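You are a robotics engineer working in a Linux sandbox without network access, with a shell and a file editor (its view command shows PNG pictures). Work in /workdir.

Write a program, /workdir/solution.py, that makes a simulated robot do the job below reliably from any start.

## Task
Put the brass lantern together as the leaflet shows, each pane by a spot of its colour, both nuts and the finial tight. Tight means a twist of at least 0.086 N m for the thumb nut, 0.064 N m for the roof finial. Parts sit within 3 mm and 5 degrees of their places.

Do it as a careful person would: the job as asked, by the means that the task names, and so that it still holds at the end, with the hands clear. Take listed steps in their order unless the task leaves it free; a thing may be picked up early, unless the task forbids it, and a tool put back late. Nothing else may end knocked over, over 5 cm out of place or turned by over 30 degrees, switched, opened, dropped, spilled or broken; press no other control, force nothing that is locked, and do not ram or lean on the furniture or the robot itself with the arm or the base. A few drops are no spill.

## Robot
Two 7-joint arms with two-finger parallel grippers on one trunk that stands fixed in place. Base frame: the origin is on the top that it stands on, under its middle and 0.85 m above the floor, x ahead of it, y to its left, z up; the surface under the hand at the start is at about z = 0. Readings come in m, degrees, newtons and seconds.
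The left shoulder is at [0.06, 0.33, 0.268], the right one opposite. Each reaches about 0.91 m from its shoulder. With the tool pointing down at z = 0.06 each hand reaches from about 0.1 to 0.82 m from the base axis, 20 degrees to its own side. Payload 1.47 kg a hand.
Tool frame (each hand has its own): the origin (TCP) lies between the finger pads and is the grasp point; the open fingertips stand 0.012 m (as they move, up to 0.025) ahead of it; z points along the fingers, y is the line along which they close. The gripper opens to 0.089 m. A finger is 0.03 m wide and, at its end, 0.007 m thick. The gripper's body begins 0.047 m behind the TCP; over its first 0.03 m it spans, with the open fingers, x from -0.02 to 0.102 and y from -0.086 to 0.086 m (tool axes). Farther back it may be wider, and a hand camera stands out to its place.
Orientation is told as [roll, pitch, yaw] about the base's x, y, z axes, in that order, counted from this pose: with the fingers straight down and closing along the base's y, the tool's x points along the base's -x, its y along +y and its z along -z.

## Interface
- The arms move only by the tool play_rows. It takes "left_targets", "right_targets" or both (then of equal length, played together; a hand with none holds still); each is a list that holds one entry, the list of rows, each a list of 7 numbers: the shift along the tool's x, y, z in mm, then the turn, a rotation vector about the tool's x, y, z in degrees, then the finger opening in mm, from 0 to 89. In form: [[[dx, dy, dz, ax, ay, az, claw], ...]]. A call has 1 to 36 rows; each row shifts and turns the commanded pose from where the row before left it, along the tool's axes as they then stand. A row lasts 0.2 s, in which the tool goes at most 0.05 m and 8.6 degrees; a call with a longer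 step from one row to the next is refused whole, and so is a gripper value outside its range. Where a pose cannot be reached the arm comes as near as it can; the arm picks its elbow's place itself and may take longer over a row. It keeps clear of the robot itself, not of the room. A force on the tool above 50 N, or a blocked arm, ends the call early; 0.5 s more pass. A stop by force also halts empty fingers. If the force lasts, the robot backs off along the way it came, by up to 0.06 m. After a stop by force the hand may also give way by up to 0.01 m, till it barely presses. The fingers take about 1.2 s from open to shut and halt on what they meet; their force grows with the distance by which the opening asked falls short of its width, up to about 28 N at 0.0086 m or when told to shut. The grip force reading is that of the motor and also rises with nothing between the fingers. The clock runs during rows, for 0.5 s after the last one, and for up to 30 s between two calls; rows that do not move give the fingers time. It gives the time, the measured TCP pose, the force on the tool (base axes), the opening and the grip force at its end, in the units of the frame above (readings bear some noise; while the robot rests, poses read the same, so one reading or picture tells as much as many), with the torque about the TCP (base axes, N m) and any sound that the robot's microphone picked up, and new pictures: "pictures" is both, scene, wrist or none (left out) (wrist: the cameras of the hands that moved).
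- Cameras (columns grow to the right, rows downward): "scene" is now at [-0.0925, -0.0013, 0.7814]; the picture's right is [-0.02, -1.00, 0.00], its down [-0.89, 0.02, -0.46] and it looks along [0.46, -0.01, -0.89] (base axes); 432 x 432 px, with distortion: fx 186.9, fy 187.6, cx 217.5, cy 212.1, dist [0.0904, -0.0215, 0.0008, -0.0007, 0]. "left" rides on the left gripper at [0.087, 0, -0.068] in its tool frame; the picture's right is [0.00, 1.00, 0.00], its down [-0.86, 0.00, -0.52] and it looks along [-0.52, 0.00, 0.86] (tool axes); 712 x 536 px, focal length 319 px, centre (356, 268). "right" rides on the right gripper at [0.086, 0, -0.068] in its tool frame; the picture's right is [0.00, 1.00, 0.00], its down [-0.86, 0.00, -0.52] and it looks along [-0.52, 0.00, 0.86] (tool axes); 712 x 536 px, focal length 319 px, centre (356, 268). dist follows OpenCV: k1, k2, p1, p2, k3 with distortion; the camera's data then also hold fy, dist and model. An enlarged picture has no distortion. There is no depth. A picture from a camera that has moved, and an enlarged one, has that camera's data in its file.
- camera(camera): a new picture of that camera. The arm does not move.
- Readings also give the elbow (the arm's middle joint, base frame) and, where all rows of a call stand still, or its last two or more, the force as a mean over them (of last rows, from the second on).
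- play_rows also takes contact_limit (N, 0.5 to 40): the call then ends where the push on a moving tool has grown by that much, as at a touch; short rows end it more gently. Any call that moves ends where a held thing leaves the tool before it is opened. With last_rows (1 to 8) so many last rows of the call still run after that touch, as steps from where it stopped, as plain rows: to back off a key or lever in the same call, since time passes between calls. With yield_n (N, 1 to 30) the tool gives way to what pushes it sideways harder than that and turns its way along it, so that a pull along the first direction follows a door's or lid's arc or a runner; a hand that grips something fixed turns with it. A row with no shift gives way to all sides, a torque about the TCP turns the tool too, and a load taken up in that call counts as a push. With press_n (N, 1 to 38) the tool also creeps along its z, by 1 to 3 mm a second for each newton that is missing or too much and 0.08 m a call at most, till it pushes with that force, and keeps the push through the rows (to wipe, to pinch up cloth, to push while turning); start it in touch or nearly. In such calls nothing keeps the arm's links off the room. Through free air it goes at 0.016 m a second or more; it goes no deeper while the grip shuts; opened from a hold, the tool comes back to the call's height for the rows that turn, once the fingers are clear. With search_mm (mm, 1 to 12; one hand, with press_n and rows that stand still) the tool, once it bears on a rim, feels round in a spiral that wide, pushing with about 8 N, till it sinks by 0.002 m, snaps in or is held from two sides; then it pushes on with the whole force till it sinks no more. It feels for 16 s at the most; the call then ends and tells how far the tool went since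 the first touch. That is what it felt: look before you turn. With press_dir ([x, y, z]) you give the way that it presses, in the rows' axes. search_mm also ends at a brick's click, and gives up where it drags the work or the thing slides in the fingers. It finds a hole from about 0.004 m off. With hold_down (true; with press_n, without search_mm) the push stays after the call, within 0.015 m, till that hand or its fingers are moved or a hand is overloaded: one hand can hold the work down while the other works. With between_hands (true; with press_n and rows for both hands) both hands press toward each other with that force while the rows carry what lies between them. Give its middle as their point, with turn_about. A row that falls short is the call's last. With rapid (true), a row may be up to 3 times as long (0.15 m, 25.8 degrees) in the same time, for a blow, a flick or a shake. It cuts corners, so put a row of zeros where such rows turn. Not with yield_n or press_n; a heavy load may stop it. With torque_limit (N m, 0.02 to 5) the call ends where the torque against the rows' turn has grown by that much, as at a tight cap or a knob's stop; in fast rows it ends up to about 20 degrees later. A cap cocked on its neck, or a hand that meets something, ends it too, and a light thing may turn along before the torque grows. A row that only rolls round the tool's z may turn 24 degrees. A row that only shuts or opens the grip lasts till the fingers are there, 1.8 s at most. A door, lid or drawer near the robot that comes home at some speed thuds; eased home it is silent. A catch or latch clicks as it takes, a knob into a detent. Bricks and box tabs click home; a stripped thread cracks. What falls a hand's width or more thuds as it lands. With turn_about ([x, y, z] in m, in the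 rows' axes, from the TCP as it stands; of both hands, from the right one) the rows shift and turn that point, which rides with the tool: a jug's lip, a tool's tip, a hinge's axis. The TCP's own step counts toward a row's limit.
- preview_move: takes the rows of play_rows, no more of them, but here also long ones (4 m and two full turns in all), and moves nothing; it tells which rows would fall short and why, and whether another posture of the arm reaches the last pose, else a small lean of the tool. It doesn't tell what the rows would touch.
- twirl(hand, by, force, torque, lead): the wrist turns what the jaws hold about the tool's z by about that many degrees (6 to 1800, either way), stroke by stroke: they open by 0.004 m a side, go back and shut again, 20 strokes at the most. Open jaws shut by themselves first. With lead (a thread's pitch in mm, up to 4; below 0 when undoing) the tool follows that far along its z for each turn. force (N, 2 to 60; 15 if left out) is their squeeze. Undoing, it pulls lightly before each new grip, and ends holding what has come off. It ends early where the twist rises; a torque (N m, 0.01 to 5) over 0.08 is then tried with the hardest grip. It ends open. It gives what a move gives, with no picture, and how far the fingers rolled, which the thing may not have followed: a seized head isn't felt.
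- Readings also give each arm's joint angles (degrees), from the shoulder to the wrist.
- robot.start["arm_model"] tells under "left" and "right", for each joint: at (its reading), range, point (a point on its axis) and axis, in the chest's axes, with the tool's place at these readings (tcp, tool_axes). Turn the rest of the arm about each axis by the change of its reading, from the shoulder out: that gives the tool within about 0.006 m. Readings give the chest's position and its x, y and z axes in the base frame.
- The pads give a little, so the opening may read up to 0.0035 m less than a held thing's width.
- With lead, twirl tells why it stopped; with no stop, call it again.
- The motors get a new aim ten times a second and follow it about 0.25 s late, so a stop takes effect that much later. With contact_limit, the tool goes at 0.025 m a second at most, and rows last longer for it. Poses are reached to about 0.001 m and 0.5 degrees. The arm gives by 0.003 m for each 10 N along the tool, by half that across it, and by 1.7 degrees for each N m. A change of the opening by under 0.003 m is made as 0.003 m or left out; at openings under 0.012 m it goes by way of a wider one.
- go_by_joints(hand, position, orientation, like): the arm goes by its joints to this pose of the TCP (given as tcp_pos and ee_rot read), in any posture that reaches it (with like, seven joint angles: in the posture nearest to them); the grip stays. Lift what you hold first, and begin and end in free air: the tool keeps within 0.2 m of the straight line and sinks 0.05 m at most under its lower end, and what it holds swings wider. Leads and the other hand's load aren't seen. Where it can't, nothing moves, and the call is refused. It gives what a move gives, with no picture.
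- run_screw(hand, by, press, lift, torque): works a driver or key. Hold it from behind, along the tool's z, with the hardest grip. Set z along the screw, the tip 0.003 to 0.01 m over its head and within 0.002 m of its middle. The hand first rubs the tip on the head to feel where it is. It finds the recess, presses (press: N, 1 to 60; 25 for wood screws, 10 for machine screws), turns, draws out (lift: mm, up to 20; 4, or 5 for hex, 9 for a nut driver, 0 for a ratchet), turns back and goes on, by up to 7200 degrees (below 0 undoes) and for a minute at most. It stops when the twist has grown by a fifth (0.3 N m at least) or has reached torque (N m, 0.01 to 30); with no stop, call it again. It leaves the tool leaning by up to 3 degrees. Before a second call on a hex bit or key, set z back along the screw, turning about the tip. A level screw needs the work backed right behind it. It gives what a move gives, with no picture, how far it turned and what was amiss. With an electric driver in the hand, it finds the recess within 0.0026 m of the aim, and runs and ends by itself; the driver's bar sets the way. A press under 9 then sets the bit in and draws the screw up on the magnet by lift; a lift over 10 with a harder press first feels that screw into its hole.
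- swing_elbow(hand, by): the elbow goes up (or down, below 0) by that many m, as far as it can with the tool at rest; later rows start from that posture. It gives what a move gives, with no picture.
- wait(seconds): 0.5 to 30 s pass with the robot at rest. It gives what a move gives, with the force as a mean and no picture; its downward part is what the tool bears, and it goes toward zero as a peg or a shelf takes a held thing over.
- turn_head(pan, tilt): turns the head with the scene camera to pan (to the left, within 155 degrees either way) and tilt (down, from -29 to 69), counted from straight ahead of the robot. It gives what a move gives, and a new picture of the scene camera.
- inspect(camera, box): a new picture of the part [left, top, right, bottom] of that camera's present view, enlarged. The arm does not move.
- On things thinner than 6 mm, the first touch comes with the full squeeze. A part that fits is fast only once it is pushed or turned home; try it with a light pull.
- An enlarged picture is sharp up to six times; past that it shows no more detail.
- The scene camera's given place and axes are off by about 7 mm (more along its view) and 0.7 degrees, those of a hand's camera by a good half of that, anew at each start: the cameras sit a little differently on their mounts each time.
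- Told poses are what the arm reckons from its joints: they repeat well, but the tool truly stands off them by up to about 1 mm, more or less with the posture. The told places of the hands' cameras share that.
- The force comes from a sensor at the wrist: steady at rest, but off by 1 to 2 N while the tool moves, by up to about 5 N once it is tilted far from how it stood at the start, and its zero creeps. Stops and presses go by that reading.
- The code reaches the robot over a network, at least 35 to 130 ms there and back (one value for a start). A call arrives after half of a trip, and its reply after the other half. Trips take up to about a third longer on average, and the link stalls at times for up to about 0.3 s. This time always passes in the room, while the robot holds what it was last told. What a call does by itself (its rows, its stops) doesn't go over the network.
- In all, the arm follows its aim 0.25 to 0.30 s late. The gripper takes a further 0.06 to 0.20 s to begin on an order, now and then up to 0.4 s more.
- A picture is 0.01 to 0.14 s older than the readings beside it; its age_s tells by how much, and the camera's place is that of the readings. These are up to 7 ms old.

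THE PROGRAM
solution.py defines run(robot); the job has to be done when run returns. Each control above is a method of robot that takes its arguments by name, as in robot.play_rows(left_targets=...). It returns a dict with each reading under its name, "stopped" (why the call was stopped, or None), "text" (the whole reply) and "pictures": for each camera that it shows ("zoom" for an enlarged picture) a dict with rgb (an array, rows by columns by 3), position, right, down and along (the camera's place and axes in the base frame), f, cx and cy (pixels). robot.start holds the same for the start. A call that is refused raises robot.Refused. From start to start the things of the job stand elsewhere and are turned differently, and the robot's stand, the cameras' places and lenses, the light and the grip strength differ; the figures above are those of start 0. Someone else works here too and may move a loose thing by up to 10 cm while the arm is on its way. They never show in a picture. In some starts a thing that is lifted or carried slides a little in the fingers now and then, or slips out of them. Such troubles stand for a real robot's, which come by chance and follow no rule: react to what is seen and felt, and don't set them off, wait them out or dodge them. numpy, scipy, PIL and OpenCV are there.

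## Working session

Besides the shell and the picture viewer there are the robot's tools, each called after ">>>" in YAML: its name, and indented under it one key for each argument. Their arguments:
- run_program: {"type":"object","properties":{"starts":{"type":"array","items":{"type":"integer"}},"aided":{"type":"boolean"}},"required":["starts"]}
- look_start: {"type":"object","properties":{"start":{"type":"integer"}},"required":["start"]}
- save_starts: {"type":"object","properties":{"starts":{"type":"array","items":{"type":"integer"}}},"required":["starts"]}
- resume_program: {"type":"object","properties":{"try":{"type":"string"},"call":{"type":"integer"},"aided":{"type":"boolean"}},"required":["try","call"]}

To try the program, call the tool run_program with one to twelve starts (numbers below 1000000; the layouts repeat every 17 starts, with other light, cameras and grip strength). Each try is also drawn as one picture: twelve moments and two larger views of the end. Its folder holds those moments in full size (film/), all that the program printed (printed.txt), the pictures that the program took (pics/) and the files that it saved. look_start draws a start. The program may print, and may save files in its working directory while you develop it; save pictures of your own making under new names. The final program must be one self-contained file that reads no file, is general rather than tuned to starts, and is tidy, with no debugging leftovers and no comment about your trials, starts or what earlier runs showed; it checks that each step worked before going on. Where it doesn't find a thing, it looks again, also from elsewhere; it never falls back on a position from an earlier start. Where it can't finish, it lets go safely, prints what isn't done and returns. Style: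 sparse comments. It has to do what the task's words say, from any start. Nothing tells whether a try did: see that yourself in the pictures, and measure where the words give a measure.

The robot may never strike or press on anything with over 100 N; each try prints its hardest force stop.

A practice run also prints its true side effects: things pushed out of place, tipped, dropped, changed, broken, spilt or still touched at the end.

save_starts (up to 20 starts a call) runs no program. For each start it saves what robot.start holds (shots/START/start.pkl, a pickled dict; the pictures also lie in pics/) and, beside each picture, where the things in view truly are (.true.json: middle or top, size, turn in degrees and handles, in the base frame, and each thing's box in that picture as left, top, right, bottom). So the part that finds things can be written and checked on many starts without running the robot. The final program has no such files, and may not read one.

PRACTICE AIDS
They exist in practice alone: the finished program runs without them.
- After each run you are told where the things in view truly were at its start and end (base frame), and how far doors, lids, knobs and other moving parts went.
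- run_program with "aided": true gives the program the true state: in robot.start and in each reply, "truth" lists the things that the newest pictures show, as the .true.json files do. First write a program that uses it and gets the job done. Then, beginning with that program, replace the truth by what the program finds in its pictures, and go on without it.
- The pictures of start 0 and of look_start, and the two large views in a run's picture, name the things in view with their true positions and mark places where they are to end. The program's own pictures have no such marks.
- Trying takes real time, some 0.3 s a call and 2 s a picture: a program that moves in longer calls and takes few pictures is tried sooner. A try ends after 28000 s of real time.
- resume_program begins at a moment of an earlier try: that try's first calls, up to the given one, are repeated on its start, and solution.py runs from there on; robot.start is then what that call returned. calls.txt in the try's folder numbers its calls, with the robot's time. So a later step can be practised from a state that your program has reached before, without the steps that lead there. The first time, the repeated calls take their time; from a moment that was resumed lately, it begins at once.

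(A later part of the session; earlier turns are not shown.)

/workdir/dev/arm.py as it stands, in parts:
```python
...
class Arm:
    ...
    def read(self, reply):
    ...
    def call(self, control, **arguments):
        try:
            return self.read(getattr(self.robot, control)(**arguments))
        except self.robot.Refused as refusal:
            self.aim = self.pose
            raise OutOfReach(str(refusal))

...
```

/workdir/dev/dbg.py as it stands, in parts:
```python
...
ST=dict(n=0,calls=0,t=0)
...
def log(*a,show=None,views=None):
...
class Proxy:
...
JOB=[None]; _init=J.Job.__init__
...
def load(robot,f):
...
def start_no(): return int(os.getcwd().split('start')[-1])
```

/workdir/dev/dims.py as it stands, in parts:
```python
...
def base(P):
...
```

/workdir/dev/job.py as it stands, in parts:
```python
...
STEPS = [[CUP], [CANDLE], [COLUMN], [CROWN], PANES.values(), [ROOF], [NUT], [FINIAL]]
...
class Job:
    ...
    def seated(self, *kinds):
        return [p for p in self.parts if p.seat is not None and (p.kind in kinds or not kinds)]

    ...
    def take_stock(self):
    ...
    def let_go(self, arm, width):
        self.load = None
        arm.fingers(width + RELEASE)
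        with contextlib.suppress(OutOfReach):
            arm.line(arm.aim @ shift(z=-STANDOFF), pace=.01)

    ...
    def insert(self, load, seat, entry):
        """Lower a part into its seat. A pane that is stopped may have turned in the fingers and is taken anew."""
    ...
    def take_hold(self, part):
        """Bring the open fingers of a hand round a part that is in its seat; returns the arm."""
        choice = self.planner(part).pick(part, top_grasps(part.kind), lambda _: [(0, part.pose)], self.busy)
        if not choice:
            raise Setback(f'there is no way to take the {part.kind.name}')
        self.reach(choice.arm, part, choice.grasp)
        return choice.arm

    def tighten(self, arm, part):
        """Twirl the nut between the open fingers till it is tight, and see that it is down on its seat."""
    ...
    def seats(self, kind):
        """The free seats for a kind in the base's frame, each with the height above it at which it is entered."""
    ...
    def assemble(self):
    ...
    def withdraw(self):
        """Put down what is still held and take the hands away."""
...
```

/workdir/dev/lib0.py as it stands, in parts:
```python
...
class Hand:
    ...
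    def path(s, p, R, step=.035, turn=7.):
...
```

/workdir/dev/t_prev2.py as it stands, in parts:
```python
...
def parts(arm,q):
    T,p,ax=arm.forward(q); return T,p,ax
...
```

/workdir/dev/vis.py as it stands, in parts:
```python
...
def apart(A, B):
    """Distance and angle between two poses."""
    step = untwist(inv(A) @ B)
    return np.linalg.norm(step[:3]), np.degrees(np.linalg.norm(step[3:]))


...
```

```bash
cd /workdir; cat runs/051_start78/printed.txt | head; head -24 runs/051_start78/log.txt | cut -c1-220; grep fitted runs/051_start78/log.txt
```

```text
696/1421 twirl [0.2290 0.0274 0.1603] 0.0312 {'stopped': None, 't': 1421.0, 'fingers rolled': 900.0, 'strokes': 6} 
697/1483 twirl [0.2293 0.0273 0.1587] 0.0307 {'stopped': None, 't': 1482.6, 'fingers rolled': 900.0, 'strokes': 6} 
698/1528 twirl [0.2291 0.0276 0.1568] 0.0307 {'stopped': 'the twist at the wrist rose to the torque asked for', 't': 1527.8, 'fingers rolled': 390.0, 'strokes': 5} 
701/1530 fitted nut [-0.0397 -0.9104 0.9585] 0.6628 2190 #72
715/1554 sight nut [0.4375 -0.1272 0.0110] d [-0.0003 0.0010 0.0002] tilt 86.98 0.7468 0.9045 #73
719/1564 sight nut [0.4378 -0.1277 0.0102] d [0.0003 -0.0005 -0.0008] tilt 87.22 0.7484 0.8234 #74
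719/1564 plan move nut right None [0.2924 -0.0102 -0.9563] [0.2117 0.1415 0.0223] [0.8660 0.5000 0.0000] 23.05 
725/1595 sight nut [0.4377 -0.1277 0.0103] d [-0.0000 -0.0001 0.0001] tilt 87.21 0.7195 0.9004 #75
728/1601 grip nut 0.02 [-0.8 0.5 -0.4 0.4 -0.0 -0.0] 
735/1617 hold nut [2.1 0.2 0.2 0.1 0.5 -0.2] 0.7074 0.0195 #76
737/1620 lowered [0.1937 -0.0566 -0.9286] 0.8425 [-0.3000 0.0000 0.1000] 
S739
742/1627 sight nut [0.2243 0.1484 0.0231] d [0.0013 0.0004 0.0007] tilt 86.76 0.6931 0.955 #77
744/1632 sight nut [0.2236 0.1481 0.0220] d [-0.0007 -0.0003 -0.0011] tilt 86.77 0.7171 0.9336 #78
744/1632 plan move nut right 15 [-0.1760 -0.1033 -0.9790] [0.2230 0.1780 0.0155] [0.2620 0.2198 0.9397] 7.766 
748/1662 sight nut [0.2234 0.1482 0.0229] d [-0.0003 0.0001 0.0009] tilt 86.76 0.6878 0.851 #79
751/1667 grip nut 0.02 [0.5 -0.5 1.0 0.2 0.1 -0.1] 
759/1684 hold nut [-1.9 0.3 -1.3 0.2 -0.5 0.4] 0.5899 0.02 #80
761/1688 lowered [0.1881 -0.2150 0.4038] -0.07532 [-0.2000 0.1000 0.9000] 
S763
763/1692 plan seat nut right 145 -13.93 cost 1.085 tilt 0.0001146 
771/1709 sight nut [0.2243 0.1789 0.0251] d [0.0013 0.0009 0.0001] tilt 0.1723 0.6118 0.8741 #81
774/1715 grip nut 0.0208 [-0.1 -0.4 -0.5 0.2 0.1 0.2] 
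779/1726 hold nut [-0.5 0.3 -0.8 -0.0 -0.4 -0.1] 0.5356 0.0208 #82
701/1530 fitted nut [-0.0397 -0.9104 0.9585] 0.6628 2190 #72
792/1886 fitted nut [0.3270 -0.1551 -0.5375] 0.384 2187 #85
848/2159 fitted finial [0.9099 -0.6332 0.2880] 0.4058 2152 #94
```

```bash
cd /workdir; cat > solution.py <<'E'
def run(robot):
    turned=0; r0=robot.start
    robot.camera(camera='scene'); robot.camera(camera='left')
    for k in range(7):
        r0=robot.twirl(hand='left',by=150,force=15,torque=.15,lead=1.); turned+=150
        t=robot.camera(camera='scene'); robot.camera(camera='left')
        z=[x['centre'][2] for x in t['truth'] if x['name']=='lantern roof']; print(k,z)
        if z[0]>.1485: break
    import sys; sys.path.insert(0,'/workdir/dev')
    from dbg import load,Proxy,ST,pickle,J,traceback
    job=load(Proxy(robot),'/workdir/runs/047_start78/state0666.pkl'); ST['calls']=695
    try:
        D=pickle.load(open('/workdir/runs/047_start78/o075.pkl','rb'))
        for p,(k,pose,seat) in zip(job.parts,D['before']): p.pose,p.seat=pose,seat
        arm=job.arms[0]; job.busy=arm
        for a in job.arms: a.read(r0); a.aim=a.pose
        arm.claw=.032
        nut=[p for p in job.parts if p.kind is J.NUT and p.pose is None][0]
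        nut.seat=min((T for T,_ in job.seats(J.NUT)),key=lambda T:J.apart(job.base.pose@T,arm.pose)[0]); nut.pose=job.base.pose@nut.seat; nut.turned=turned
        try: job.tighten(arm,nut)
        except J.Setback as e: print('setback',e); job.take_stock()
        job.assemble()
    except Exception: print(traceback.format_exc()[-500:])
E
```

```text
(no output)
```

>>> resume_program:
  try: "047_start78"
  call: 695
  aided: true

```text
start 78: the program ran to its end; ended at 2203 s after 175 calls; force stops 0; side effects: none; picture: runs/052_start78/film.png
truly, at the start (base frame, m): lantern base middle [0.233, 0.006, 0.075], turned -14.0 degrees; candle cup middle [0.212, 0.14, 0.024], turned -90.0 degrees; short candle middle [0.212, 0.2, 0.037], turned -90.0 degrees; lantern column middle [0.207, 0.345, 0.05], turned -90.0 degrees; lantern column middle [0.207, 0.3, 0.05], turned -90.0 degrees; lantern column middle [0.207, 0.255, 0.05], turned -90.0 degrees; lantern column middle [0.257, 0.345, 0.05], turned -90.0 degrees; lantern column middle [0.257, 0.3, 0.05], turned -90.0 degrees; lantern column middle [0.257, 0.255, 0.05], turned -90.0 degrees; slotted crown middle [0.332, 0.19, 0.024], turned -90.0 degrees; red pane middle [0.198, -0.195, 0.059], turned -90.0 degrees; green pane middle [0.238, -0.12, 0.059], turned -90.0 degrees; blue pane middle [0.278, -0.195, 0.059], turned -90.0 degrees; red pane middle [0.278, -0.12, 0.059], turned -90.0 degrees; green pane middle [0.238, -0.195, 0.059], turned -90.0 degrees; blue pane middle [0.198, -0.12, 0.059], turned -90.0 degrees
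truly, at the end (base frame, m): lantern base middle [0.293, 0.011, 0.075], turned -15.0 degrees; lantern column middle [0.339, 0.058, 0.065], turned -155.0 degrees; lantern column middle [0.229, 0.028, 0.065], turned -128.0 degrees; lantern column middle [0.276, 0.074, 0.065], turned 161.0 degrees; lantern column middle [0.247, -0.036, 0.065], turned 155.0 degrees; slotted crown middle [0.293, 0.011, 0.107], turned -74.0 degrees; green pane middle [0.254, 0.051, 0.075], turned 45.0 degrees; blue pane middle [0.239, -0.004, 0.075], turned -75.0 degrees; lantern roof middle [0.294, 0.012, 0.148], turned -15.0 degrees; thumb nut middle [0.229, 0.028, 0.138], turned 86.0 degrees; thumb nut middle [0.357, -0.006, 0.138], turned 150.0 degrees; roof finial middle [0.294, 0.012, 0.198], turned 123.0 degrees; lantern board middle [0.292, 0.015, 0.013], turned -90.0 degrees; quern stone middle [0.6, 0.208, 0.165], turned to 0.0 degrees (shut 0.0, open 360.0)
truly, parts that move: olive pitter plunger slides from 0 (shut) to 44 (open) mm: -0 at the start, -0 to -0 on the way, -0 at the end; quern stone turns from 0 (shut) to 360 (open) degrees: 0 at the start, 0 to 0 on the way, 0 at the end; coffee mill crank turns from 0 (shut) to 360 (open) degrees: 0 at the start, 0 to 0 on the way, 0 at the end; orange press lever turns from 0 (shut) to 115 (open) degrees: 115 at the start, 115 to 115 on the way, 115 at the end; nut cracker lever turns from 0 (shut) to 115 (open) degrees: 115 at the start, 115 to 115 on the way, 115 at the end
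0 [0.148]
1 [0.148]
2 [0.148]
3 [0.148]
4 [0.148]
5 [0.148]
6 [0.148]
```

```bash
cd /workdir; cat runs/052_start78/printed.txt | head; head -24 runs/052_start78/log.txt | cut -c1-220; grep fitted runs/052_start78/log.txt
```

```text
0 [0.148]
1 [0.148]
2 [0.148]
3 [0.148]
4 [0.148]
5 [0.148]
6 [0.148]
696/1545 twirl [0.2291 0.0279 0.1573] 0.0307 {'stopped': None, 't': 1544.8, 'fingers rolled': 890.0, 'strokes': 6, 'truth': [{'name': 'lantern base', 'centre': [0.293, 0.011, 0.075], 'size': [0.162, 0.14, 0.126], 'yaw': 
697/1580 twirl [0.2291 0.0283 0.1569] 0.0307 {'stopped': 'the twist at the wrist rose to the torque asked for', 't': 1580.1, 'fingers rolled': 246.0, 'strokes': 4, 'truth': [{'name': 'lantern base', 'centre': [0.293, 0.0
700/1582 fitted nut [0.1 -0.7 -1.9] 0.7336 2186 #72
713/1605 sight nut [0.4373 -0.1271 0.0110] d [-0.0004 0.0011 0.0001] tilt 87.14 0.7333 0.9083 #73
717/1614 sight nut [0.4378 -0.1276 0.0101] d [0.0005 -0.0005 -0.0009] tilt 87.29 0.7444 0.8176 #74
717/1614 plan move nut right None [0.2932 -0.0110 -0.9560] [0.2117 0.1415 0.0223] [0.8660 0.5000 0.0000] 23.07 
723/1643 sight nut [0.4378 -0.1276 0.0101] d [-0.0001 -0.0000 0.0001] tilt 87.28 0.7192 0.8966 #75
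726/1649 grip nut 0.02 [-1.0 -0.1 -0.8 -0.3 -0.2 0.1] 
733/1665 hold nut [1.8 0.2 0.1 0.1 0.9 -0.2] 0.7236 0.02 #76
735/1669 lowered [1.6 -0.2 -0.6] 0.08335 [0.0000 -0.3000 0.1000] 
S737
740/1676 sight nut [0.2241 0.1494 0.0230] d [0.0011 0.0014 0.0006] tilt 87.11 0.6962 0.9531 #77
742/1681 sight nut [0.2240 0.1490 0.0227] d [-0.0000 -0.0004 -0.0003] tilt 86.88 0.7151 0.924 #78
742/1681 plan move nut right 15 [-0.1769 -0.1055 -0.9786] [0.2230 0.1780 0.0155] [0.2620 0.2198 0.9397] 7.713 
746/1709 sight nut [0.2239 0.1491 0.0229] d [-0.0001 0.0001 0.0002] tilt 86.86 0.69 0.8599 #79
749/1715 grip nut 0.0203 [-0.8 -0.4 0.2 -0.4 0.1 -0.0] 
758/1733 hold nut [-0.8 0.3 -0.2 -0.1 -0.4 0.4] 0.5309 0.0203 #80
760/1737 lowered [-0.4243 -0.5544 0.3955] -0.5767 [0.1000 0.2000 0.8000] 
S762
762/1742 plan seat nut right 145 -13.93 cost 1.085 tilt 0.0001146 
770/1760 sight nut [0.2226 0.1788 0.0251] d [-0.0004 0.0008 0.0001] tilt 0.1977 0.602 0.8713 #81
773/1765 grip nut 0.0208 [-0.2 0.2 -0.5 -0.1 0.2 0.0] 
778/1776 hold nut [-0.5 0.1 -0.2 0.0 -0.3 -0.1] 0.5686 0.0208 #82
780/1777 lantern roof [0.2943 0.0118 0.1122] d [1.5 -3.4 0.5 -0.0 0.1 -0.9] 0.4783 #83
700/1582 fitted nut [0.1 -0.7 -1.9] 0.7336 2186 #72
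791/1936 fitted nut [0.2016 -0.0839 -0.0746] 0.4167 2187 #85
847/2202 fitted finial [0.2311 -0.1483 -0.0482] 0.4706 2163 #94
```

```bash
cd /workdir; cat > solution.py <<'E'
import sys; sys.path.insert(0,'/workdir/dev')
from dbg import *
def run(robot):
    r0=robot.start
    job=load(Proxy(robot),'/workdir/runs/047_start78/state0666.pkl'); ST['calls']=697
    try:
        D=pickle.load(open('/workdir/runs/047_start78/o075.pkl','rb'))
        for p,(k,pose,seat) in zip(job.parts,D['before']): p.pose,p.seat=pose,seat
        arm=job.arms[0]; job.busy=arm
        for a in job.arms: a.read(r0); a.aim=a.pose
        arm.claw=.031
        nut=[p for p in job.parts if p.kind is J.NUT and p.pose is None][0]
        nut.seat=min((T for T,_ in job.seats(J.NUT)),key=lambda T:J.apart(job.base.pose@T,arm.pose)[0]); nut.pose=job.base.pose@nut.seat; nut.turned=1080
        try: job.tighten(arm,nut)
        except J.Setback as e: print('setback',e); job.take_stock()
        J.STEPS[7:]=[]; job.parts[:]=[p for p in job.parts if p.seat is not None or p.kind is not J.NUT]
        job.assemble()
    except Exception: print(traceback.format_exc()[-500:])
E
```

```text
(no output)
```

>>> resume_program:
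  try: "047_start78"
  call: 697

```text
start 78: the program ran to its end; ended at 1675 s after 60 calls; force stops 0; side effects: none; picture: runs/053_start78/film.png
truly, at the start (base frame, m): lantern base middle [0.233, 0.006, 0.075], turned -14.0 degrees; candle cup middle [0.212, 0.14, 0.024], turned -90.0 degrees; short candle middle [0.212, 0.2, 0.037], turned -90.0 degrees; lantern column middle [0.207, 0.345, 0.05], turned -90.0 degrees; lantern column middle [0.207, 0.3, 0.05], turned -90.0 degrees; lantern column middle [0.207, 0.255, 0.05], turned -90.0 degrees; lantern column middle [0.257, 0.345, 0.05], turned -90.0 degrees; lantern column middle [0.257, 0.3, 0.05], turned -90.0 degrees; lantern column middle [0.257, 0.255, 0.05], turned -90.0 degrees; slotted crown middle [0.332, 0.19, 0.024], turned -90.0 degrees; red pane middle [0.198, -0.195, 0.059], turned -90.0 degrees; green pane middle [0.238, -0.12, 0.059], turned -90.0 degrees; blue pane middle [0.278, -0.195, 0.059], turned -90.0 degrees; red pane middle [0.278, -0.12, 0.059], turned -90.0 degrees; green pane middle [0.238, -0.195, 0.059], turned -90.0 degrees; blue pane middle [0.198, -0.12, 0.059], turned -90.0 degrees
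truly, at the end (base frame, m): lantern base middle [0.293, 0.011, 0.075], turned -15.0 degrees; lantern column middle [0.338, 0.059, 0.066], turned -155.0 degrees; lantern column middle [0.275, 0.074, 0.065], turned 161.0 degrees; slotted crown middle [0.293, 0.011, 0.107], turned -75.0 degrees; green pane middle [0.253, 0.051, 0.075], turned 45.0 degrees; blue pane middle [0.238, -0.004, 0.075], turned -74.0 degrees; lantern roof middle [0.293, 0.012, 0.148], turned -15.0 degrees; thumb nut middle [0.229, 0.028, 0.138], turned 77.0 degrees; thumb nut middle [0.437, -0.127, 0.01], turned 46.0 degrees; roof finial middle [0.21, -0.28, 0.027], turned -164.0 degrees; lantern board middle [0.292, 0.015, 0.013], turned -90.0 degrees; olive pitter plunger middle [0.55, -0.04, 0.173], slid to -0.0 (shut 0.0, open 0.044); quern stone middle [0.6, 0.208, 0.165], turned to 0.0 degrees (shut 0.0, open 360.0)
truly, parts that move: olive pitter plunger slides from 0 (shut) to 44 (open) mm: -0 at the start, -0 to -0 on the way, -0 at the end; quern stone turns from 0 (shut) to 360 (open) degrees: 0 at the start, 0 to 0 on the way, 0 at the end; orange press lever turns from 0 (shut) to 115 (open) degrees: 115 at the start, 115 to 115 on the way, 115 at the end; nut cracker lever turns from 0 (shut) to 115 (open) degrees: 115 at the start, 115 to 115 on the way, 115 at the end
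setback the nut stopped above its seat
```

```bash
cd /workdir; head -30 runs/053_start78/log.txt | cut -c1-220
```

```text
698/1461 twirl [0.2290 0.0269 0.1611] 0.0307 {'stopped': 'the twist at the wrist rose to the torque asked for', 't': 1461.2, 'fingers rolled': 1.0, 'strokes': 2} 
701/1464 fitted nut [0.1 -0.7 3.6] 0.6352 1081 #72
706/1473 fitted nut [0.4654 -0.2524 -0.7319] 0.7436 1081 #73
709/1501 ease [0.2284 0.0281 0.1608] 0.032 {'stopped': None, 't': 1501.3, 'fingers rolled': -270.0, 'strokes': 3} 
717/1512 fitted roof [-3.1 3.1 -0.2] 0.6121 0 #74
720/1517 free [0.2915 0.0117 0.1875] 0.0221 [0.0 -0.1 1.2] 
721/1523 freed [0.2918 0.0108 0.1877] 0.0221 [-0.4 0.5 4.4] 
746/1562 lantern moved [0.2933 0.0104 0.0127] -0.8022 
746/1562 search [] 
750/1571 fitted nut [0.2 -0.3 3.9] 0.5496 811 #75
753/1628 twirl [0.2292 0.0273 0.1575] 0.0307 {'stopped': None, 't': 1627.7, 'fingers rolled': 900.0, 'strokes': 6} 
754/1672 twirl [0.2285 0.0271 0.1561] 0.0307 {'stopped': 'the twist at the wrist rose to the torque asked for', 't': 1672.5, 'fingers rolled': 433.0, 'strokes': 5} 
757/1675 fitted nut [0.4302 -0.0182 -0.6376] 0.6554 2144 #76
S757
```

```bash
cd /workdir; cat > solution.py <<'E'
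import sys; sys.path.insert(0,'/workdir/dev')
from dbg import *
def run(robot):
    try:
        J.run(Proxy(robot)); job=JOB[0]
        if start_no()%2:
            for p in job.seated(J.NUT,J.FINIAL):
                arm=job.take_hold(p); r=arm.call('twirl',hand=arm.name,by=90,force=15,torque=.1,lead=1.)
                log('recheck',p.kind.name,r['stopped'],r.get('fingers rolled'),r.get('strokes')); job.let_go(arm,p.kind.width+.004)
            job.withdraw()
    except Exception: print(traceback.format_exc()[-700:])
E
```

```text
(no output)
```

>>> run_program:
  starts: [85,86,87,88,89,90,91,92,93,94,95,96]

```text
start 85: the program ran to its end; ended at 2051 s after 759 calls; force stops 0; side effects: none; picture: runs/054_start85/film.png
truly, at the start (base frame, m): lantern base middle [0.292, 0.015, 0.075], turned -90.0 degrees; candle cup middle [0.212, 0.14, 0.024], turned -90.0 degrees; short candle middle [0.362, 0.338, 0.037], turned 38.0 degrees; lantern column middle [0.207, 0.345, 0.05], turned -90.0 degrees; lantern column middle [0.207, 0.3, 0.05], turned -90.0 degrees; lantern column middle [0.207, 0.255, 0.05], turned -90.0 degrees; lantern column middle [0.257, 0.345, 0.05], turned -90.0 degrees; lantern column middle [0.257, 0.3, 0.05], turned -90.0 degrees; lantern column middle [0.257, 0.255, 0.05], turned -90.0 degrees; slotted crown middle [0.332, 0.19, 0.024], turned -90.0 degrees; red pane middle [0.198, -0.195, 0.059], turned -90.0 degrees; green pane middle [0.238, -0.12, 0.059], turned -90.0 degrees; blue pane middle [0.278, -0.195, 0.059], turned -90.0 degrees; red pane middle [0.278, -0.12, 0.059], turned -90.0 degrees; green pane middle [0.238, -0.195, 0.059], turned -90.0 degrees; blue pane middle [0.198, -0.12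, 0.059], turned -90.0 degrees
truly, at the end (base frame, m): lantern base middle [0.292, 0.016, 0.075], turned -90.0 degrees; candle cup middle [0.292, 0.016, 0.04], turned -58.0 degrees; short candle middle [0.292, 0.016, 0.057], turned 167.0 degrees; lantern column middle [0.292, -0.05, 0.065], turned -151.0 degrees; lantern column middle [0.35, -0.017, 0.065], turned 141.0 degrees; lantern column middle [0.292, 0.082, 0.065], turned -139.0 degrees; lantern column middle [0.349, 0.049, 0.065], turned 70.0 degrees; lantern column middle [0.234, 0.049, 0.065], turned -130.0 degrees; lantern column middle [0.235, -0.016, 0.065], turned -135.0 degrees; slotted crown middle [0.292, 0.017, 0.107], turned -90.0 degrees; green pane middle [0.263, -0.032, 0.075], turned -30.0 degrees; blue pane middle [0.265, 0.066, 0.075], turned -150.0 degrees; red pane middle [0.234, 0.018, 0.075], turned 90.0 degrees; blue pane middle [0.321, -0.032, 0.075], turned -150.0 degrees; lantern roof middle [0.292, 0.017, 0.148], turned 90.0 degrees; thumb nut middle [0.292, -0.05, 0.138], turned 70.0 degrees
720 the lantern is together

start 86: the program ran to its end; ended at 2143 s after 955 calls; force stops 0; side effects: none; picture: runs/054_start86/film.png
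truly, at the start (base frame, m): lantern base middle [0.34, -0.098, 0.075], turned -15.0 degrees; candle cup middle [0.204, 0.039, 0.024], turned -91.0 degrees; short candle middle [0.26, 0.321, 0.025], turned 74.0 degrees; lantern column middle [0.203, 0.245, 0.05], turned -91.0 degrees; lantern column middle [0.202, 0.2, 0.05], turned -91.0 degrees; lantern column middle [0.201, 0.155, 0.05], turned -91.0 degrees; lantern column middle [0.253, 0.244, 0.05], turned -91.0 degrees; lantern column middle [0.252, 0.199, 0.05], turned -91.0 degrees; lantern column middle [0.251, 0.154, 0.05], turned -91.0 degrees; slotted crown middle [0.325, 0.087, 0.024], turned -91.0 degrees; red pane middle [0.184, -0.295, 0.059], turned -91.0 degrees; green pane middle [0.226, -0.221, 0.059], turned -91.0 degrees; blue pane middle [0.264, -0.297, 0.059], turned -91.0 degrees; red pane middle [0.266, -0.222, 0.059], turned -91.0 degrees; green pane middle [0.224, -0.296, 0.059], turned -91.0 degrees; blue pane middle [0.186, -0.22, 0.059], turned -91.0 degrees
truly, at the end (base frame, m): lantern base middle [0.281, -0.092, 0.075], turned -15.0 degrees; lantern column middle [0.217, -0.075, 0.065], turned 4.0 degrees; lantern column middle [0.234, -0.14, 0.065], turned 56.0 degrees; slotted crown middle [0.282, -0.092, 0.107], turned -135.0 degrees; green pane middle [0.242, -0.053, 0.075], turned 45.0 degrees; blue pane middle [0.226, -0.108, 0.075], turned -75.0 degrees; lantern roof middle [0.282, -0.092, 0.148], turned 165.0 degrees; thumb nut middle [0.217, -0.076, 0.138], turned 163.0 degrees; thumb nut middle [0.345, -0.109, 0.138], turned 124.0 degrees
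608 setback: the part slipped out of the fingers
694 setback: the place is out of reach
722 setback: the place is out of reach
752 setback: the place is out of reach
780 setback: the place is out of reach
810 setback: the place is out of reach
838 setback: the place is out of reach
868 setback: the place is out of reach
896 setback: the place is out of reach
926 setback: the place is out of reach
954 setback: the place is out of reach
955 not done: finial

start 87: the program ran to its end; ended at 2191 s after 853 calls; force stops 0; side effects: none; picture: runs/054_start87/film.png
truly, at the start (base frame, m): lantern base middle [0.292, 0.015, 0.075], turned -90.0 degrees; candle cup middle [0.212, 0.14, 0.024], turned -90.0 degrees; short candle middle [0.325, 0.379, 0.037], turned -147.0 degrees; lantern column middle [0.207, 0.345, 0.05], turned -90.0 degrees; lantern column middle [0.207, 0.3, 0.05], turned -90.0 degrees; lantern column middle [0.207, 0.255, 0.05], turned -90.0 degrees; lantern column middle [0.257, 0.345, 0.05], turned -90.0 degrees; lantern column middle [0.257, 0.3, 0.05], turned -90.0 degrees; lantern column middle [0.257, 0.255, 0.05], turned -90.0 degrees; slotted crown middle [0.332, 0.19, 0.024], turned -90.0 degrees; red pane middle [0.198, -0.195, 0.059], turned -90.0 degrees; green pane middle [0.238, -0.12, 0.059], turned -90.0 degrees; blue pane middle [0.278, -0.195, 0.059], turned -90.0 degrees; red pane middle [0.278, -0.12, 0.059], turned -90.0 degrees; green pane middle [0.238, -0.195, 0.059], turned -90.0 degrees; blue pane middle [0.198, -0.12, 0.059], turned -90.0 degrees
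truly, at the end (base frame, m): lantern base middle [0.292, 0.015, 0.075], turned -90.0 degrees; short candle middle [0.293, 0.013, 0.057], turned -9.0 degrees; lantern column middle [0.291, -0.052, 0.065], turned -155.0 degrees; lantern column middle [0.349, 0.047, 0.065], turned 69.0 degrees; lantern column middle [0.235, 0.047, 0.065], turned -128.0 degrees; lantern column middle [0.234, -0.018, 0.065], turned -136.0 degrees; slotted crown middle [0.293, 0.015, 0.107], turned -91.0 degrees; green pane middle [0.263, -0.034, 0.075], turned -31.0 degrees; red pane middle [0.235, 0.015, 0.075], turned 89.0 degrees; blue pane middle [0.322, -0.036, 0.075], turned -151.0 degrees; lantern roof middle [0.292, 0.016, 0.148], turned -91.0 degrees; thumb nut middle [0.292, -0.051, 0.138], turned -95.0 degrees; thumb nut middle [0.292, 0.081, 0.138], turned 99.0 degrees; roof finial middle [0.292, 0.016, 0.198], turned 155.0 degrees
44 setback: the base did not stay in place
501 setback: the part slipped out of the fingers
814 the lantern is together

start 88: the program ran to its end; ended at 2128 s after 778 calls; force stops 0; side effects: none; picture: runs/054_start88/film.png
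truly, at the start (base frame, m): lantern base middle [0.292, 0.065, 0.075], turned -90.0 degrees; candle cup middle [0.16, 0.195, 0.019], turned -152.0 degrees; short candle middle [0.217, 0.468, 0.011], turned 180.0 degrees; lantern column middle [0.207, 0.395, 0.05], turned -90.0 degrees; lantern column middle [0.207, 0.35, 0.05], turned -90.0 degrees; lantern column middle [0.207, 0.305, 0.05], turned -90.0 degrees; lantern column middle [0.257, 0.395, 0.05], turned -90.0 degrees; lantern column middle [0.257, 0.35, 0.05], turned -90.0 degrees; lantern column middle [0.257, 0.305, 0.05], turned -90.0 degrees; slotted crown middle [0.332, 0.24, 0.024], turned -90.0 degrees; red pane middle [0.198, -0.145, 0.059], turned -90.0 degrees; green pane middle [0.238, -0.07, 0.059], turned -90.0 degrees; blue pane middle [0.278, -0.145, 0.059], turned -90.0 degrees; red pane middle [0.278, -0.07, 0.059], turned -90.0 degrees; green pane middle [0.238, -0.145, 0.059], turned -90.0 degrees; blue pane middle [0.198, -0.07, 0.059], turned -90.0 degrees
truly, at the end (base frame, m): lantern base middle [0.291, 0.062, 0.075], turned -90.0 degrees; short candle middle [0.291, 0.062, 0.057], turned -180.0 degrees; lantern column middle [0.233, 0.029, 0.065], turned -154.0 degrees; lantern column middle [0.348, 0.096, 0.065], turned 64.0 degrees; lantern column middle [0.233, 0.095, 0.065], turned -133.0 degrees; slotted crown middle [0.29, 0.062, 0.107], turned -30.0 degrees; green pane middle [0.263, 0.013, 0.075], turned 150.0 degrees; red pane middle [0.234, 0.061, 0.075], turned 90.0 degrees; lantern roof middle [0.289, 0.062, 0.148], turned -90.0 degrees; thumb nut middle [0.29, 0.128, 0.138], turned 74.0 degrees; thumb nut middle [0.291, -0.004, 0.138], turned -177.0 degrees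; roof finial middle [0.289, 0.062, 0.198], turned -100.0 degrees
80 setback: the cup is not where it was
778 the lantern is together

start 89: the program ran to its end; ended at 2527 s after 988 calls; force stops 0; side effects: none; picture: runs/054_start89/film.png
truly, at the start (base frame, m): lantern base middle [0.292, 0.015, 0.075], turned -90.0 degrees; candle cup middle [0.159, 0.267, 0.018], turned -148.0 degrees; short candle middle [0.216, 0.211, 0.037], turned 39.0 degrees; lantern column middle [0.207, 0.345, 0.05], turned -90.0 degrees; lantern column middle [0.207, 0.3, 0.05], turned -90.0 degrees; lantern column middle [0.207, 0.255, 0.05], turned -90.0 degrees; lantern column middle [0.257, 0.345, 0.05], turned -90.0 degrees; lantern column middle [0.257, 0.3, 0.05], turned -90.0 degrees; lantern column middle [0.257, 0.255, 0.05], turned -90.0 degrees; slotted crown middle [0.332, 0.19, 0.024], turned -90.0 degrees; red pane middle [0.198, -0.195, 0.059], turned -90.0 degrees; green pane middle [0.238, -0.12, 0.059], turned -90.0 degrees; blue pane middle [0.278, -0.195, 0.059], turned -90.0 degrees; red pane middle [0.278, -0.12, 0.059], turned -90.0 degrees; green pane middle [0.238, -0.195, 0.059], turned -90.0 degrees; blue pane middle [0.198, -0.12, 0.059], turned -90.0 degrees
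truly, at the end (base frame, m): lantern base middle [0.292, 0.015, 0.075], turned -90.0 degrees; lantern column middle [0.236, -0.018, 0.065], turned 97.0 degrees; lantern column middle [0.292, -0.05, 0.065], turned -36.0 degrees; lantern column middle [0.349, -0.017, 0.065], turned 140.0 degrees; lantern column middle [0.235, 0.048, 0.065], turned 55.0 degrees; slotted crown middle [0.293, 0.015, 0.107], turned -90.0 degrees; red pane middle [0.235, 0.016, 0.075], turned 90.0 degrees; green pane middle [0.264, -0.033, 0.075], turned -30.0 degrees; blue pane middle [0.321, -0.035, 0.075], turned -150.0 degrees; lantern roof middle [0.292, 0.016, 0.148], turned -90.0 degrees; thumb nut middle [0.292, 0.081, 0.138], turned -83.0 degrees; thumb nut middle [0.292, -0.051, 0.138], turned -173.0 degrees; roof finial middle [0.292, 0.016, 0.198], turned 45.0 degrees
115 setback: the part slipped out of the fingers
266 setback: the part slipped out of the fingers
474 setback: the part slipped out of the fingers
861 setback: the finial is not where it was
949 the lantern is together

start 90: the program ran to its end; ended at 2043 s after 965 calls; force stops 0; side effects: none; picture: runs/054_start90/film.png
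truly, at the start (base frame, m): lantern base middle [0.292, 0.015, 0.075], turned -90.0 degrees; candle cup middle [0.212, 0.14, 0.024], turned -90.0 degrees; short candle middle [0.291, 0.314, 0.037], turned -169.0 degrees; lantern column middle [0.207, 0.345, 0.05], turned -90.0 degrees; lantern column middle [0.207, 0.3, 0.05], turned -90.0 degrees; lantern column middle [0.207, 0.255, 0.05], turned -90.0 degrees; lantern column middle [0.257, 0.345, 0.05], turned -90.0 degrees; lantern column middle [0.257, 0.3, 0.05], turned -90.0 degrees; lantern column middle [0.257, 0.255, 0.05], turned -90.0 degrees; slotted crown middle [0.332, 0.19, 0.024], turned -90.0 degrees; red pane middle [0.198, -0.195, 0.059], turned -90.0 degrees; green pane middle [0.238, -0.12, 0.059], turned -90.0 degrees; blue pane middle [0.278, -0.195, 0.059], turned -90.0 degrees; red pane middle [0.278, -0.12, 0.059], turned -90.0 degrees; green pane middle [0.238, -0.195, 0.059], turned -90.0 degrees; blue pane middle [0.198, -0.12, 0.059], turned -90.0 degrees
truly, at the end (base frame, m): lantern base middle [0.292, 0.016, 0.075], turned -90.0 degrees; short candle middle [0.292, 0.016, 0.057], turned -100.0 degrees; lantern column middle [0.234, 0.048, 0.066], turned -136.0 degrees; lantern column middle [0.235, -0.017, 0.066], turned -125.0 degrees; slotted crown middle [0.292, 0.015, 0.107], turned -90.0 degrees; red pane middle [0.235, 0.016, 0.075], turned -90.0 degrees; lantern roof middle [0.291, 0.017, 0.148], turned 90.0 degrees; thumb nut middle [0.292, -0.05, 0.138], turned 100.0 degrees; thumb nut middle [0.423, -0.132, 0.01], turned -5.0 degrees; roof finial middle [0.201, -0.26, 0.027], turned 13.0 degrees
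466 setback: the part slipped out of the fingers
630 setback: the part slipped out of the fingers
668 setback: there is no way to take the nut
705 setback: there is no way to take the nut
741 setback: there is no way to take the nut
777 setback: there is no way to take the nut
813 setback: there is no way to take the nut
849 setback: there is no way to take the nut
893 setback: there is no way to take the nut
931 setback: there is no way to take the nut
960 setback: there is no way to take the nut
965 not done: nut, finial

start 91: the program ran to its end; ended at 2172 s after 814 calls; force stops 0; side effects: none; picture: runs/054_start91/film.png
truly, at the start (base frame, m): lantern base middle [0.292, 0.015, 0.075], turned -90.0 degrees; candle cup middle [0.404, -0.05, 0.024], turned -50.0 degrees; short candle middle [0.203, 0.422, 0.011], turned 0.0 degrees; lantern column middle [0.207, 0.345, 0.05], turned -90.0 degrees; lantern column middle [0.207, 0.3, 0.05], turned -90.0 degrees; lantern column middle [0.207, 0.255, 0.05], turned -90.0 degrees; lantern column middle [0.257, 0.345, 0.05], turned -90.0 degrees; lantern column middle [0.257, 0.3, 0.05], turned -90.0 degrees; lantern column middle [0.257, 0.255, 0.05], turned -90.0 degrees; slotted crown middle [0.332, 0.19, 0.024], turned -90.0 degrees; red pane middle [0.198, -0.195, 0.059], turned -90.0 degrees; green pane middle [0.238, -0.12, 0.059], turned -90.0 degrees; blue pane middle [0.278, -0.195, 0.059], turned -90.0 degrees; red pane middle [0.278, -0.12, 0.059], turned -90.0 degrees; green pane middle [0.238, -0.195, 0.059], turned -90.0 degrees; blue pane middle [0.198, -0.12, 0.059], turned -90.0 degrees
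truly, at the end (base frame, m): lantern base middle [0.292, 0.015, 0.075], turned -90.0 degrees; candle cup middle [0.293, 0.014, 0.04], turned 55.0 degrees; lantern column middle [0.292, -0.051, 0.065], turned -150.0 degrees; lantern column middle [0.236, 0.048, 0.065], turned -130.0 degrees; lantern column middle [0.235, -0.018, 0.065], turned -132.0 degrees; slotted crown middle [0.293, 0.015, 0.107], turned -90.0 degrees; green pane middle [0.264, -0.034, 0.075], turned -29.0 degrees; red pane middle [0.236, 0.014, 0.075], turned 90.0 degrees; blue pane middle [0.321, -0.035, 0.075], turned -150.0 degrees; lantern roof middle [0.294, 0.015, 0.148], turned -90.0 degrees; thumb nut middle [0.292, -0.051, 0.138], turned -113.0 degrees; thumb nut middle [0.292, 0.081, 0.138], turned 52.0 degrees; roof finial middle [0.294, 0.015, 0.198], turned -119.0 degrees
534 setback: the nut is not where it was
775 the lantern is together

start 92: the program ran to its end; ended at 2630 s after 1023 calls; force stops 0; side effects: none; picture: runs/054_start92/film.png
truly, at the start (base frame, m): lantern base middle [0.406, 0.01, 0.075], turned -90.0 degrees; candle cup middle [0.271, -0.025, 0.024], turned -130.0 degrees; short candle middle [0.31, 0.311, 0.037], turned 43.0 degrees; lantern column middle [0.203, 0.35, 0.05], turned -90.0 degrees; lantern column middle [0.203, 0.305, 0.05], turned -90.0 degrees; lantern column middle [0.203, 0.26, 0.05], turned -90.0 degrees; lantern column middle [0.253, 0.35, 0.05], turned -90.0 degrees; lantern column middle [0.253, 0.305, 0.05], turned -90.0 degrees; lantern column middle [0.253, 0.26, 0.05], turned -90.0 degrees; slotted crown middle [0.328, 0.195, 0.024], turned -90.0 degrees; red pane middle [0.195, -0.191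, 0.059], turned -90.0 degrees; green pane middle [0.235, -0.115, 0.059], turned -90.0 degrees; blue pane middle [0.275, -0.19, 0.059], turned -90.0 degrees; red pane middle [0.275, -0.115, 0.059], turned -90.0 degrees; green pane middle [0.235, -0.19, 0.059], turned -90.0 degrees; blue pane middle [0.195, -0.116, 0.059], turned -90.0 degrees
truly, at the end (base frame, m): lantern base middle [0.289, 0.015, 0.075], turned -89.0 degrees; short candle middle [0.289, 0.014, 0.057], turned 88.0 degrees; lantern column middle [0.231, 0.046, 0.065], turned -134.0 degrees; lantern column middle [0.232, -0.02, 0.065], turned 40.0 degrees; slotted crown middle [0.289, 0.015, 0.107], turned -89.0 degrees; red pane middle [0.231, 0.014, 0.075], turned 91.0 degrees; lantern roof middle [0.287, 0.014, 0.148], turned 91.0 degrees; thumb nut middle [0.29, -0.051, 0.138], turned -17.0 degrees; thumb nut middle [0.287, 0.081, 0.138], turned 100.0 degrees; roof finial middle [0.287, 0.014, 0.198], turned 130.0 degrees
90 setback: the part slipped out of the fingers
269 setback: the part slipped out of the fingers
331 setback: the part slipped out of the fingers
833 setback: the part slipped out of the fingers
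909 setback: the part slipped out of the fingers
1023 the lantern is together

start 93: the program ran to its end; ended at 2265 s after 880 calls; force stops 0; side effects: none; picture: runs/054_start93/film.png
truly, at the start (base frame, m): lantern base middle [0.374, 0.007, 0.075], turned 170.0 degrees; candle cup middle [0.212, 0.14, 0.024], turned -90.0 degrees; short candle middle [0.336, 0.371, 0.037], turned -80.0 degrees; lantern column middle [0.207, 0.345, 0.05], turned -90.0 degrees; lantern column middle [0.207, 0.3, 0.05], turned -90.0 degrees; lantern column middle [0.207, 0.255, 0.05], turned -90.0 degrees; lantern column middle [0.257, 0.345, 0.05], turned -90.0 degrees; lantern column middle [0.257, 0.3, 0.05], turned -90.0 degrees; lantern column middle [0.257, 0.255, 0.05], turned -90.0 degrees; slotted crown middle [0.332, 0.19, 0.024], turned -90.0 degrees; red pane middle [0.198, -0.195, 0.059], turned -90.0 degrees; green pane middle [0.238, -0.12, 0.059], turned -90.0 degrees; blue pane middle [0.278, -0.195, 0.059], turned -90.0 degrees; red pane middle [0.278, -0.12, 0.059], turned -90.0 degrees; green pane middle [0.238, -0.195, 0.059], turned -90.0 degrees; blue pane middle [0.198, -0.12, 0.059], turned -90.0 degrees
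truly, at the end (base frame, m): lantern base middle [0.291, 0.007, 0.075], turned 170.0 degrees; candle cup middle [0.291, 0.008, 0.04], turned 178.0 degrees; short candle middle [0.29, 0.007, 0.057], turned -149.0 degrees; lantern column middle [0.227, 0.018, 0.065], turned 174.0 degrees; lantern column middle [0.268, 0.069, 0.065], turned 96.0 degrees; lantern column middle [0.25, -0.044, 0.065], turned -92.0 degrees; lantern column middle [0.334, 0.058, 0.065], turned -134.0 degrees; slotted crown middle [0.292, 0.008, 0.107], turned -70.0 degrees; green pane middle [0.247, 0.044, 0.075], turned 50.0 degrees; blue pane middle [0.239, -0.013, 0.075], turned -70.0 degrees; red pane middle [0.283, -0.049, 0.075], turned 170.0 degrees; green pane middle [0.336, -0.029, 0.075], turned 51.0 degrees; lantern roof middle [0.293, 0.007, 0.148], turned 170.0 degrees; thumb nut middle [0.226, 0.018, 0.138], turned 153.0 degrees; thumb nut middle [0.356, -0.004, 0.138], turned -139.0 degrees; roof finial middle [0.293, 0.007, 0.198], turned 17.0 degrees
207 setback: the part slipped out of the fingers
436 setback: the blue pane does not go in
780 setback: the finial is not where it was
841 the lantern is together

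start 94: the program ran to its end; ended at 2013 s after 754 calls; force stops 0; side effects: none; picture: runs/054_start94/film.png
truly, at the start (base frame, m): lantern base middle [0.224, 0.023, 0.075], turned -176.0 degrees; candle cup middle [0.443, -0.136, 0.016], turned 96.0 degrees; short candle middle [0.212, 0.2, 0.037], turned -90.0 degrees; lantern column middle [0.207, 0.345, 0.05], turned -90.0 degrees; lantern column middle [0.207, 0.3, 0.05], turned -90.0 degrees; lantern column middle [0.207, 0.255, 0.05], turned -90.0 degrees; lantern column middle [0.257, 0.345, 0.05], turned -90.0 degrees; lantern column middle [0.257, 0.3, 0.05], turned -90.0 degrees; lantern column middle [0.257, 0.255, 0.05], turned -90.0 degrees; slotted crown middle [0.332, 0.19, 0.024], turned -90.0 degrees; red pane middle [0.198, -0.195, 0.059], turned -90.0 degrees; green pane middle [0.238, -0.12, 0.059], turned -90.0 degrees; blue pane middle [0.278, -0.195, 0.059], turned -90.0 degrees; red pane middle [0.278, -0.12, 0.059], turned -90.0 degrees; green pane middle [0.238, -0.195, 0.059], turned -90.0 degrees; blue pane middle [0.198, -0.12, 0.059], turned -90.0 degrees
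truly, at the end (base frame, m): lantern base middle [0.294, 0.007, 0.075], turned -177.0 degrees; candle cup middle [0.293, 0.007, 0.04], turned -65.0 degrees; lantern column middle [0.227, 0.003, 0.065], turned -169.0 degrees; lantern column middle [0.257, 0.061, 0.065], turned 177.0 degrees; lantern column middle [0.264, -0.053, 0.065], turned 44.0 degrees; slotted crown middle [0.294, 0.006, 0.107], turned -116.0 degrees; green pane middle [0.243, 0.031, 0.075], turned 63.0 degrees; blue pane middle [0.245, -0.025, 0.075], turned -57.0 degrees; lantern roof middle [0.294, 0.006, 0.148], turned -177.0 degrees; thumb nut middle [0.228, 0.003, 0.138], turned 61.0 degrees; thumb nut middle [0.36, 0.011, 0.138], turned 149.0 degrees; roof finial middle [0.294, 0.006, 0.198], turned 32.0 degrees
754 the lantern is together

start 95: the program ran to its end; ended at 2189 s after 830 calls; force stops 0; side effects: none; picture: runs/054_start95/film.png
truly, at the start (base frame, m): lantern base middle [0.233, 0.006, 0.075], turned -14.0 degrees; candle cup middle [0.212, 0.14, 0.024], turned -90.0 degrees; short candle middle [0.212, 0.2, 0.037], turned -90.0 degrees; lantern column middle [0.207, 0.345, 0.05], turned -90.0 degrees; lantern column middle [0.207, 0.3, 0.05], turned -90.0 degrees; lantern column middle [0.207, 0.255, 0.05], turned -90.0 degrees; lantern column middle [0.257, 0.345, 0.05], turned -90.0 degrees; lantern column middle [0.257, 0.3, 0.05], turned -90.0 degrees; lantern column middle [0.257, 0.255, 0.05], turned -90.0 degrees; slotted crown middle [0.332, 0.19, 0.024], turned -90.0 degrees; red pane middle [0.198, -0.195, 0.059], turned -90.0 degrees; green pane middle [0.238, -0.12, 0.059], turned -90.0 degrees; blue pane middle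 [0.278, -0.195, 0.059], turned -90.0 degrees; red pane middle [0.278, -0.12, 0.059], turned -90.0 degrees; green pane middle [0.238, -0.195, 0.059], turned -90.0 degrees; blue pane middle [0.198, -0.12, 0.059], turned -90.0 degrees
truly, at the end (base frame, m): lantern base middle [0.294, 0.006, 0.075], turned -14.0 degrees; candle cup middle [0.293, 0.006, 0.04], turned -61.0 degrees; short candle middle [0.293, 0.006, 0.057], turned 170.0 degrees; lantern column middle [0.229, 0.022, 0.065], turned -171.0 degrees; lantern column middle [0.276, 0.069, 0.065], turned 157.0 degrees; lantern column middle [0.34, 0.054, 0.065], turned 166.0 degrees; lantern column middle [0.247, -0.042, 0.065], turned 21.0 degrees; lantern column middle [0.312, -0.058, 0.065], turned 51.0 degrees; slotted crown middle [0.294, 0.006, 0.107], turned -74.0 degrees; green pane middle [0.253, 0.047, 0.075], turned 46.0 degrees; blue pane middle [0.239, -0.008, 0.075], turned -74.0 degrees; red pane middle [0.281, -0.048, 0.075], turned 166.0 degrees; lantern roof middle [0.294, 0.006, 0.148], turned -14.0 degrees; thumb nut middle [0.23, 0.022, 0.138], turned 110.0 degrees; thumb nut middle [0.358, -0.01, 0.138], turned -85.0 degrees; roof finial middle [0.294, 0.006, 0.198], turned -41.0 degrees
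639 setback: the nut is not to be seen in its place
744 setback: the arm fell short
791 the lantern is together

start 96: the program ran to its end; ended at 2220 s after 812 calls; force stops 0; side effects: none; picture: runs/054_start96/film.png
truly, at the start (base frame, m): lantern base middle [0.428, -0.003, 0.073], turned -111.0 degrees; candle cup middle [0.263, 0.058, 0.024], turned -9.0 degrees; short candle middle [0.32, 0.363, 0.037], turned -19.0 degrees; lantern column middle [0.207, 0.345, 0.05], turned -90.0 degrees; lantern column middle [0.207, 0.3, 0.05], turned -90.0 degrees; lantern column middle [0.207, 0.255, 0.05], turned -90.0 degrees; lantern column middle [0.257, 0.345, 0.05], turned -90.0 degrees; lantern column middle [0.257, 0.3, 0.05], turned -90.0 degrees; lantern column middle [0.257, 0.255, 0.05], turned -90.0 degrees; slotted crown middle [0.332, 0.19, 0.024], turned -90.0 degrees; red pane middle [0.198, -0.195, 0.059], turned -90.0 degrees; green pane middle [0.238, -0.12, 0.059], turned -90.0 degrees; blue pane middle [0.278, -0.195, 0.059], turned -90.0 degrees; red pane middle [0.278, -0.12, 0.059], turned -90.0 degrees; green pane middle [0.238, -0.195, 0.059], turned -90.0 degrees; blue pane middle [0.198, -0.12, 0.059], turned -90.0 degrees
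truly, at the end (base frame, m): lantern base middle [0.29, 0.011, 0.075], turned -109.0 degrees; candle cup middle [0.29, 0.011, 0.04], turned -161.0 degrees; short candle middle [0.291, 0.012, 0.057], turned -85.0 degrees; slotted crown middle [0.291, 0.011, 0.107], turned -110.0 degrees; green pane middle [0.246, -0.027, 0.075], turned -50.0 degrees; red pane middle [0.237, 0.029, 0.075], turned 71.0 degrees; lantern roof middle [0.291, 0.012, 0.148], turned -109.0 degrees; thumb nut middle [0.268, -0.051, 0.138], turned 45.0 degrees; thumb nut middle [0.312, 0.073, 0.138], turned -103.0 degrees; roof finial middle [0.291, 0.012, 0.198], turned 136.0 degrees
655 setback: the arm fell short
812 the lantern is together
```

```bash
cd /workdir; grep -h recheck runs/054*/log.txt | cut -c1-140 | sed 's/the twist at the wrist rose to the//' | tr '\n' ';'; echo; tail -32 runs/054_start86/log.txt | cut -c1-200 | head -20; echo; grep -n -B12 -A8 "630 setback" runs/054_start90/log.txt | cut -c1-200; head -5 runs/054_start90/log.txt | cut -c1-300
```

```text
731/1981 recheck finial  torque asked for 2 2 ;741/2010 recheck nut  torque asked for 2 2 ;751/2039 recheck nut  torque asked for 11 2 ;825/2125 recheck finial  torque asked for 1 2 ;835/2151 recheck nut  torque asked for 1 2 ;845/2179 recheck nut  torque asked for 0 2 ;960/2459 recheck finial  torque asked for 1 2 ;970/2485 recheck nut  torque asked for 0 2 ;980/2514 recheck nut  torque asked for 0 2 ;786/2106 recheck finial  torque asked for 1 2 ;796/2131 recheck nut  torque asked for 1 2 ;806/2160 recheck nut  torque asked for 1 2 ;852/2201 recheck finial  torque asked for 1 2 ;862/2227 recheck nut  torque asked for 1 2 ;872/2252 recheck nut  torque asked for 1 2 ;802/2124 recheck finial  torque asked for 1 2 ;812/2150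 recheck nut  torque asked for 0 2 ;822/2176 recheck nut  torque asked for 1 2 ;
686/1664 twirl [0.3454 -0.1089 0.1550] 0.0321 {'stopped': 'the twist at the wrist rose to the torque asked for', 't': 1664.0, 'fingers rolled': 402.0, 'strokes': 5} 
689/1666 fitted nut [-0.1080 -0.1107 0.0807] 0.6172 2202 #90
S689
694 setback: the place is out of reach 
717/1715 search [] 
S717
722 setback: the place is out of reach 
746/1765 search [] 
S746
752 setback: the place is out of reach 
775/1818 search [] 
S775
780 setback: the place is out of reach 
804/1869 search [] 
S804
810 setback: the place is out of reach 
833/1922 search [] 
S833
838 setback: the place is out of reach 
862/1973 search [] 

170-603/1199 lowered [-0.0594 -0.0379 -0.2268] 0.2267 [-0.3000 0.0000 0.5000] 
171-606/1254 twirl [0.2921 -0.0503 0.1604] 0.0308 {'stopped': None, 't': 1253.6, 'fingers rolled': 900.0, 'strokes': 6} 
172-607/1316 twirl [0.2921 -0.0505 0.1575] 0.0308 {'stopped': None, 't': 1315.6, 'fingers rolled': 900.0, 'strokes': 6} 
173-608/1351 twirl [0.2919 -0.0509 0.1560] 0.0308 {'stopped': 'the twist at the wrist rose to the torque asked for', 't': 1351.3, 'fingers rolled': 363.0, 'strokes': 4} 
174-611/1354 fitted nut [0.3162 0.0222 0.2812] 0.5016 2163 #76
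175-S611
176-616/1363 sight nut [0.4241 -0.1354 0.0110] d [0.0000 -0.0001 0.0002] tilt 86.86 0.8068 0.9212 #77
177-620/1370 sight nut [0.4242 -0.1345 0.0097] d [0.0001 0.0009 -0.0013] tilt 86.97 0.7843 0.7318 #78
178-620/1370 plan move nut right None [0.3487 -0.0811 -0.9337] [0.3630 -0.1390 0.0224] [-0.0 -1.0 0.0] 26.83 
179-625/1397 sight nut [0.4242 -0.1342 0.0098] d [-0.0000 0.0002 0.0001] tilt 87.13 0.7448 0.8054 #79
180-628/1403 grip nut 0.028 [0.5 0.5 -0.0 0.1 -0.1 -0.2] 
181-630/1405   stop play_rows stopped in row 1 (right hand): the held thing left the tool; the commanded pose is now the measured one 
182:630 setback: the part slipped out of the fingers 
183-661/1454 search [('nut', ([0.423, -0.133, 0.011], 88, 84))] 
184-S661
185-664/1464 sight nut [0.4227 -0.1323 0.0106] d [-0.0001 0.0004 -0.0000] tilt 89.02 0.7373 0.928 #80
186-668/1472 sight nut [0.4230 -0.1318 0.0100] d [0.0003 0.0005 -0.0006] tilt 89.23 0.7559 0.7172 #81
187-668 setback: there is no way to take the nut ([0.4288, -0.1319, 0.0595], [0.8, -0.4, 0.0], [0.03, 0.11, 0.02], [24.5, 4.1, 4.2, 148.2, -51.0, 18.3, -98.9])
188-697/1522 search [] 
189-S697
190-701/1534 sight nut [0.4229 -0.1323 0.0105] d [-0.0001 -0.0005 0.0006] tilt 89.04 0.73 0.9272 #82
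43/76 calib right [0.4 0.2 -9.4 -0.2 0.0 0.0] [0.2923 0.0154 0.0121] [0.66 0.67 0.63 0.63] 2.357 
60/105 calib left [1.0 -5.9 8.3 0.4 0.2 0.1] [0.2931 0.0145 0.0121] [0.68 0.69 0.65 0.72] 2.075 
60/105 search [('finial', ([0.201, -0.26, 0.027], 92, -78)) ('nut', ([0.4, -0.05, 0.022], 87, 59)) ('nut', ([0.424, -0.135, 0.011], 86, 100))] 
60/105 board [0.2925 0.0150] [0.1195 0.3670] [blue red green blue red green] 
S60
```

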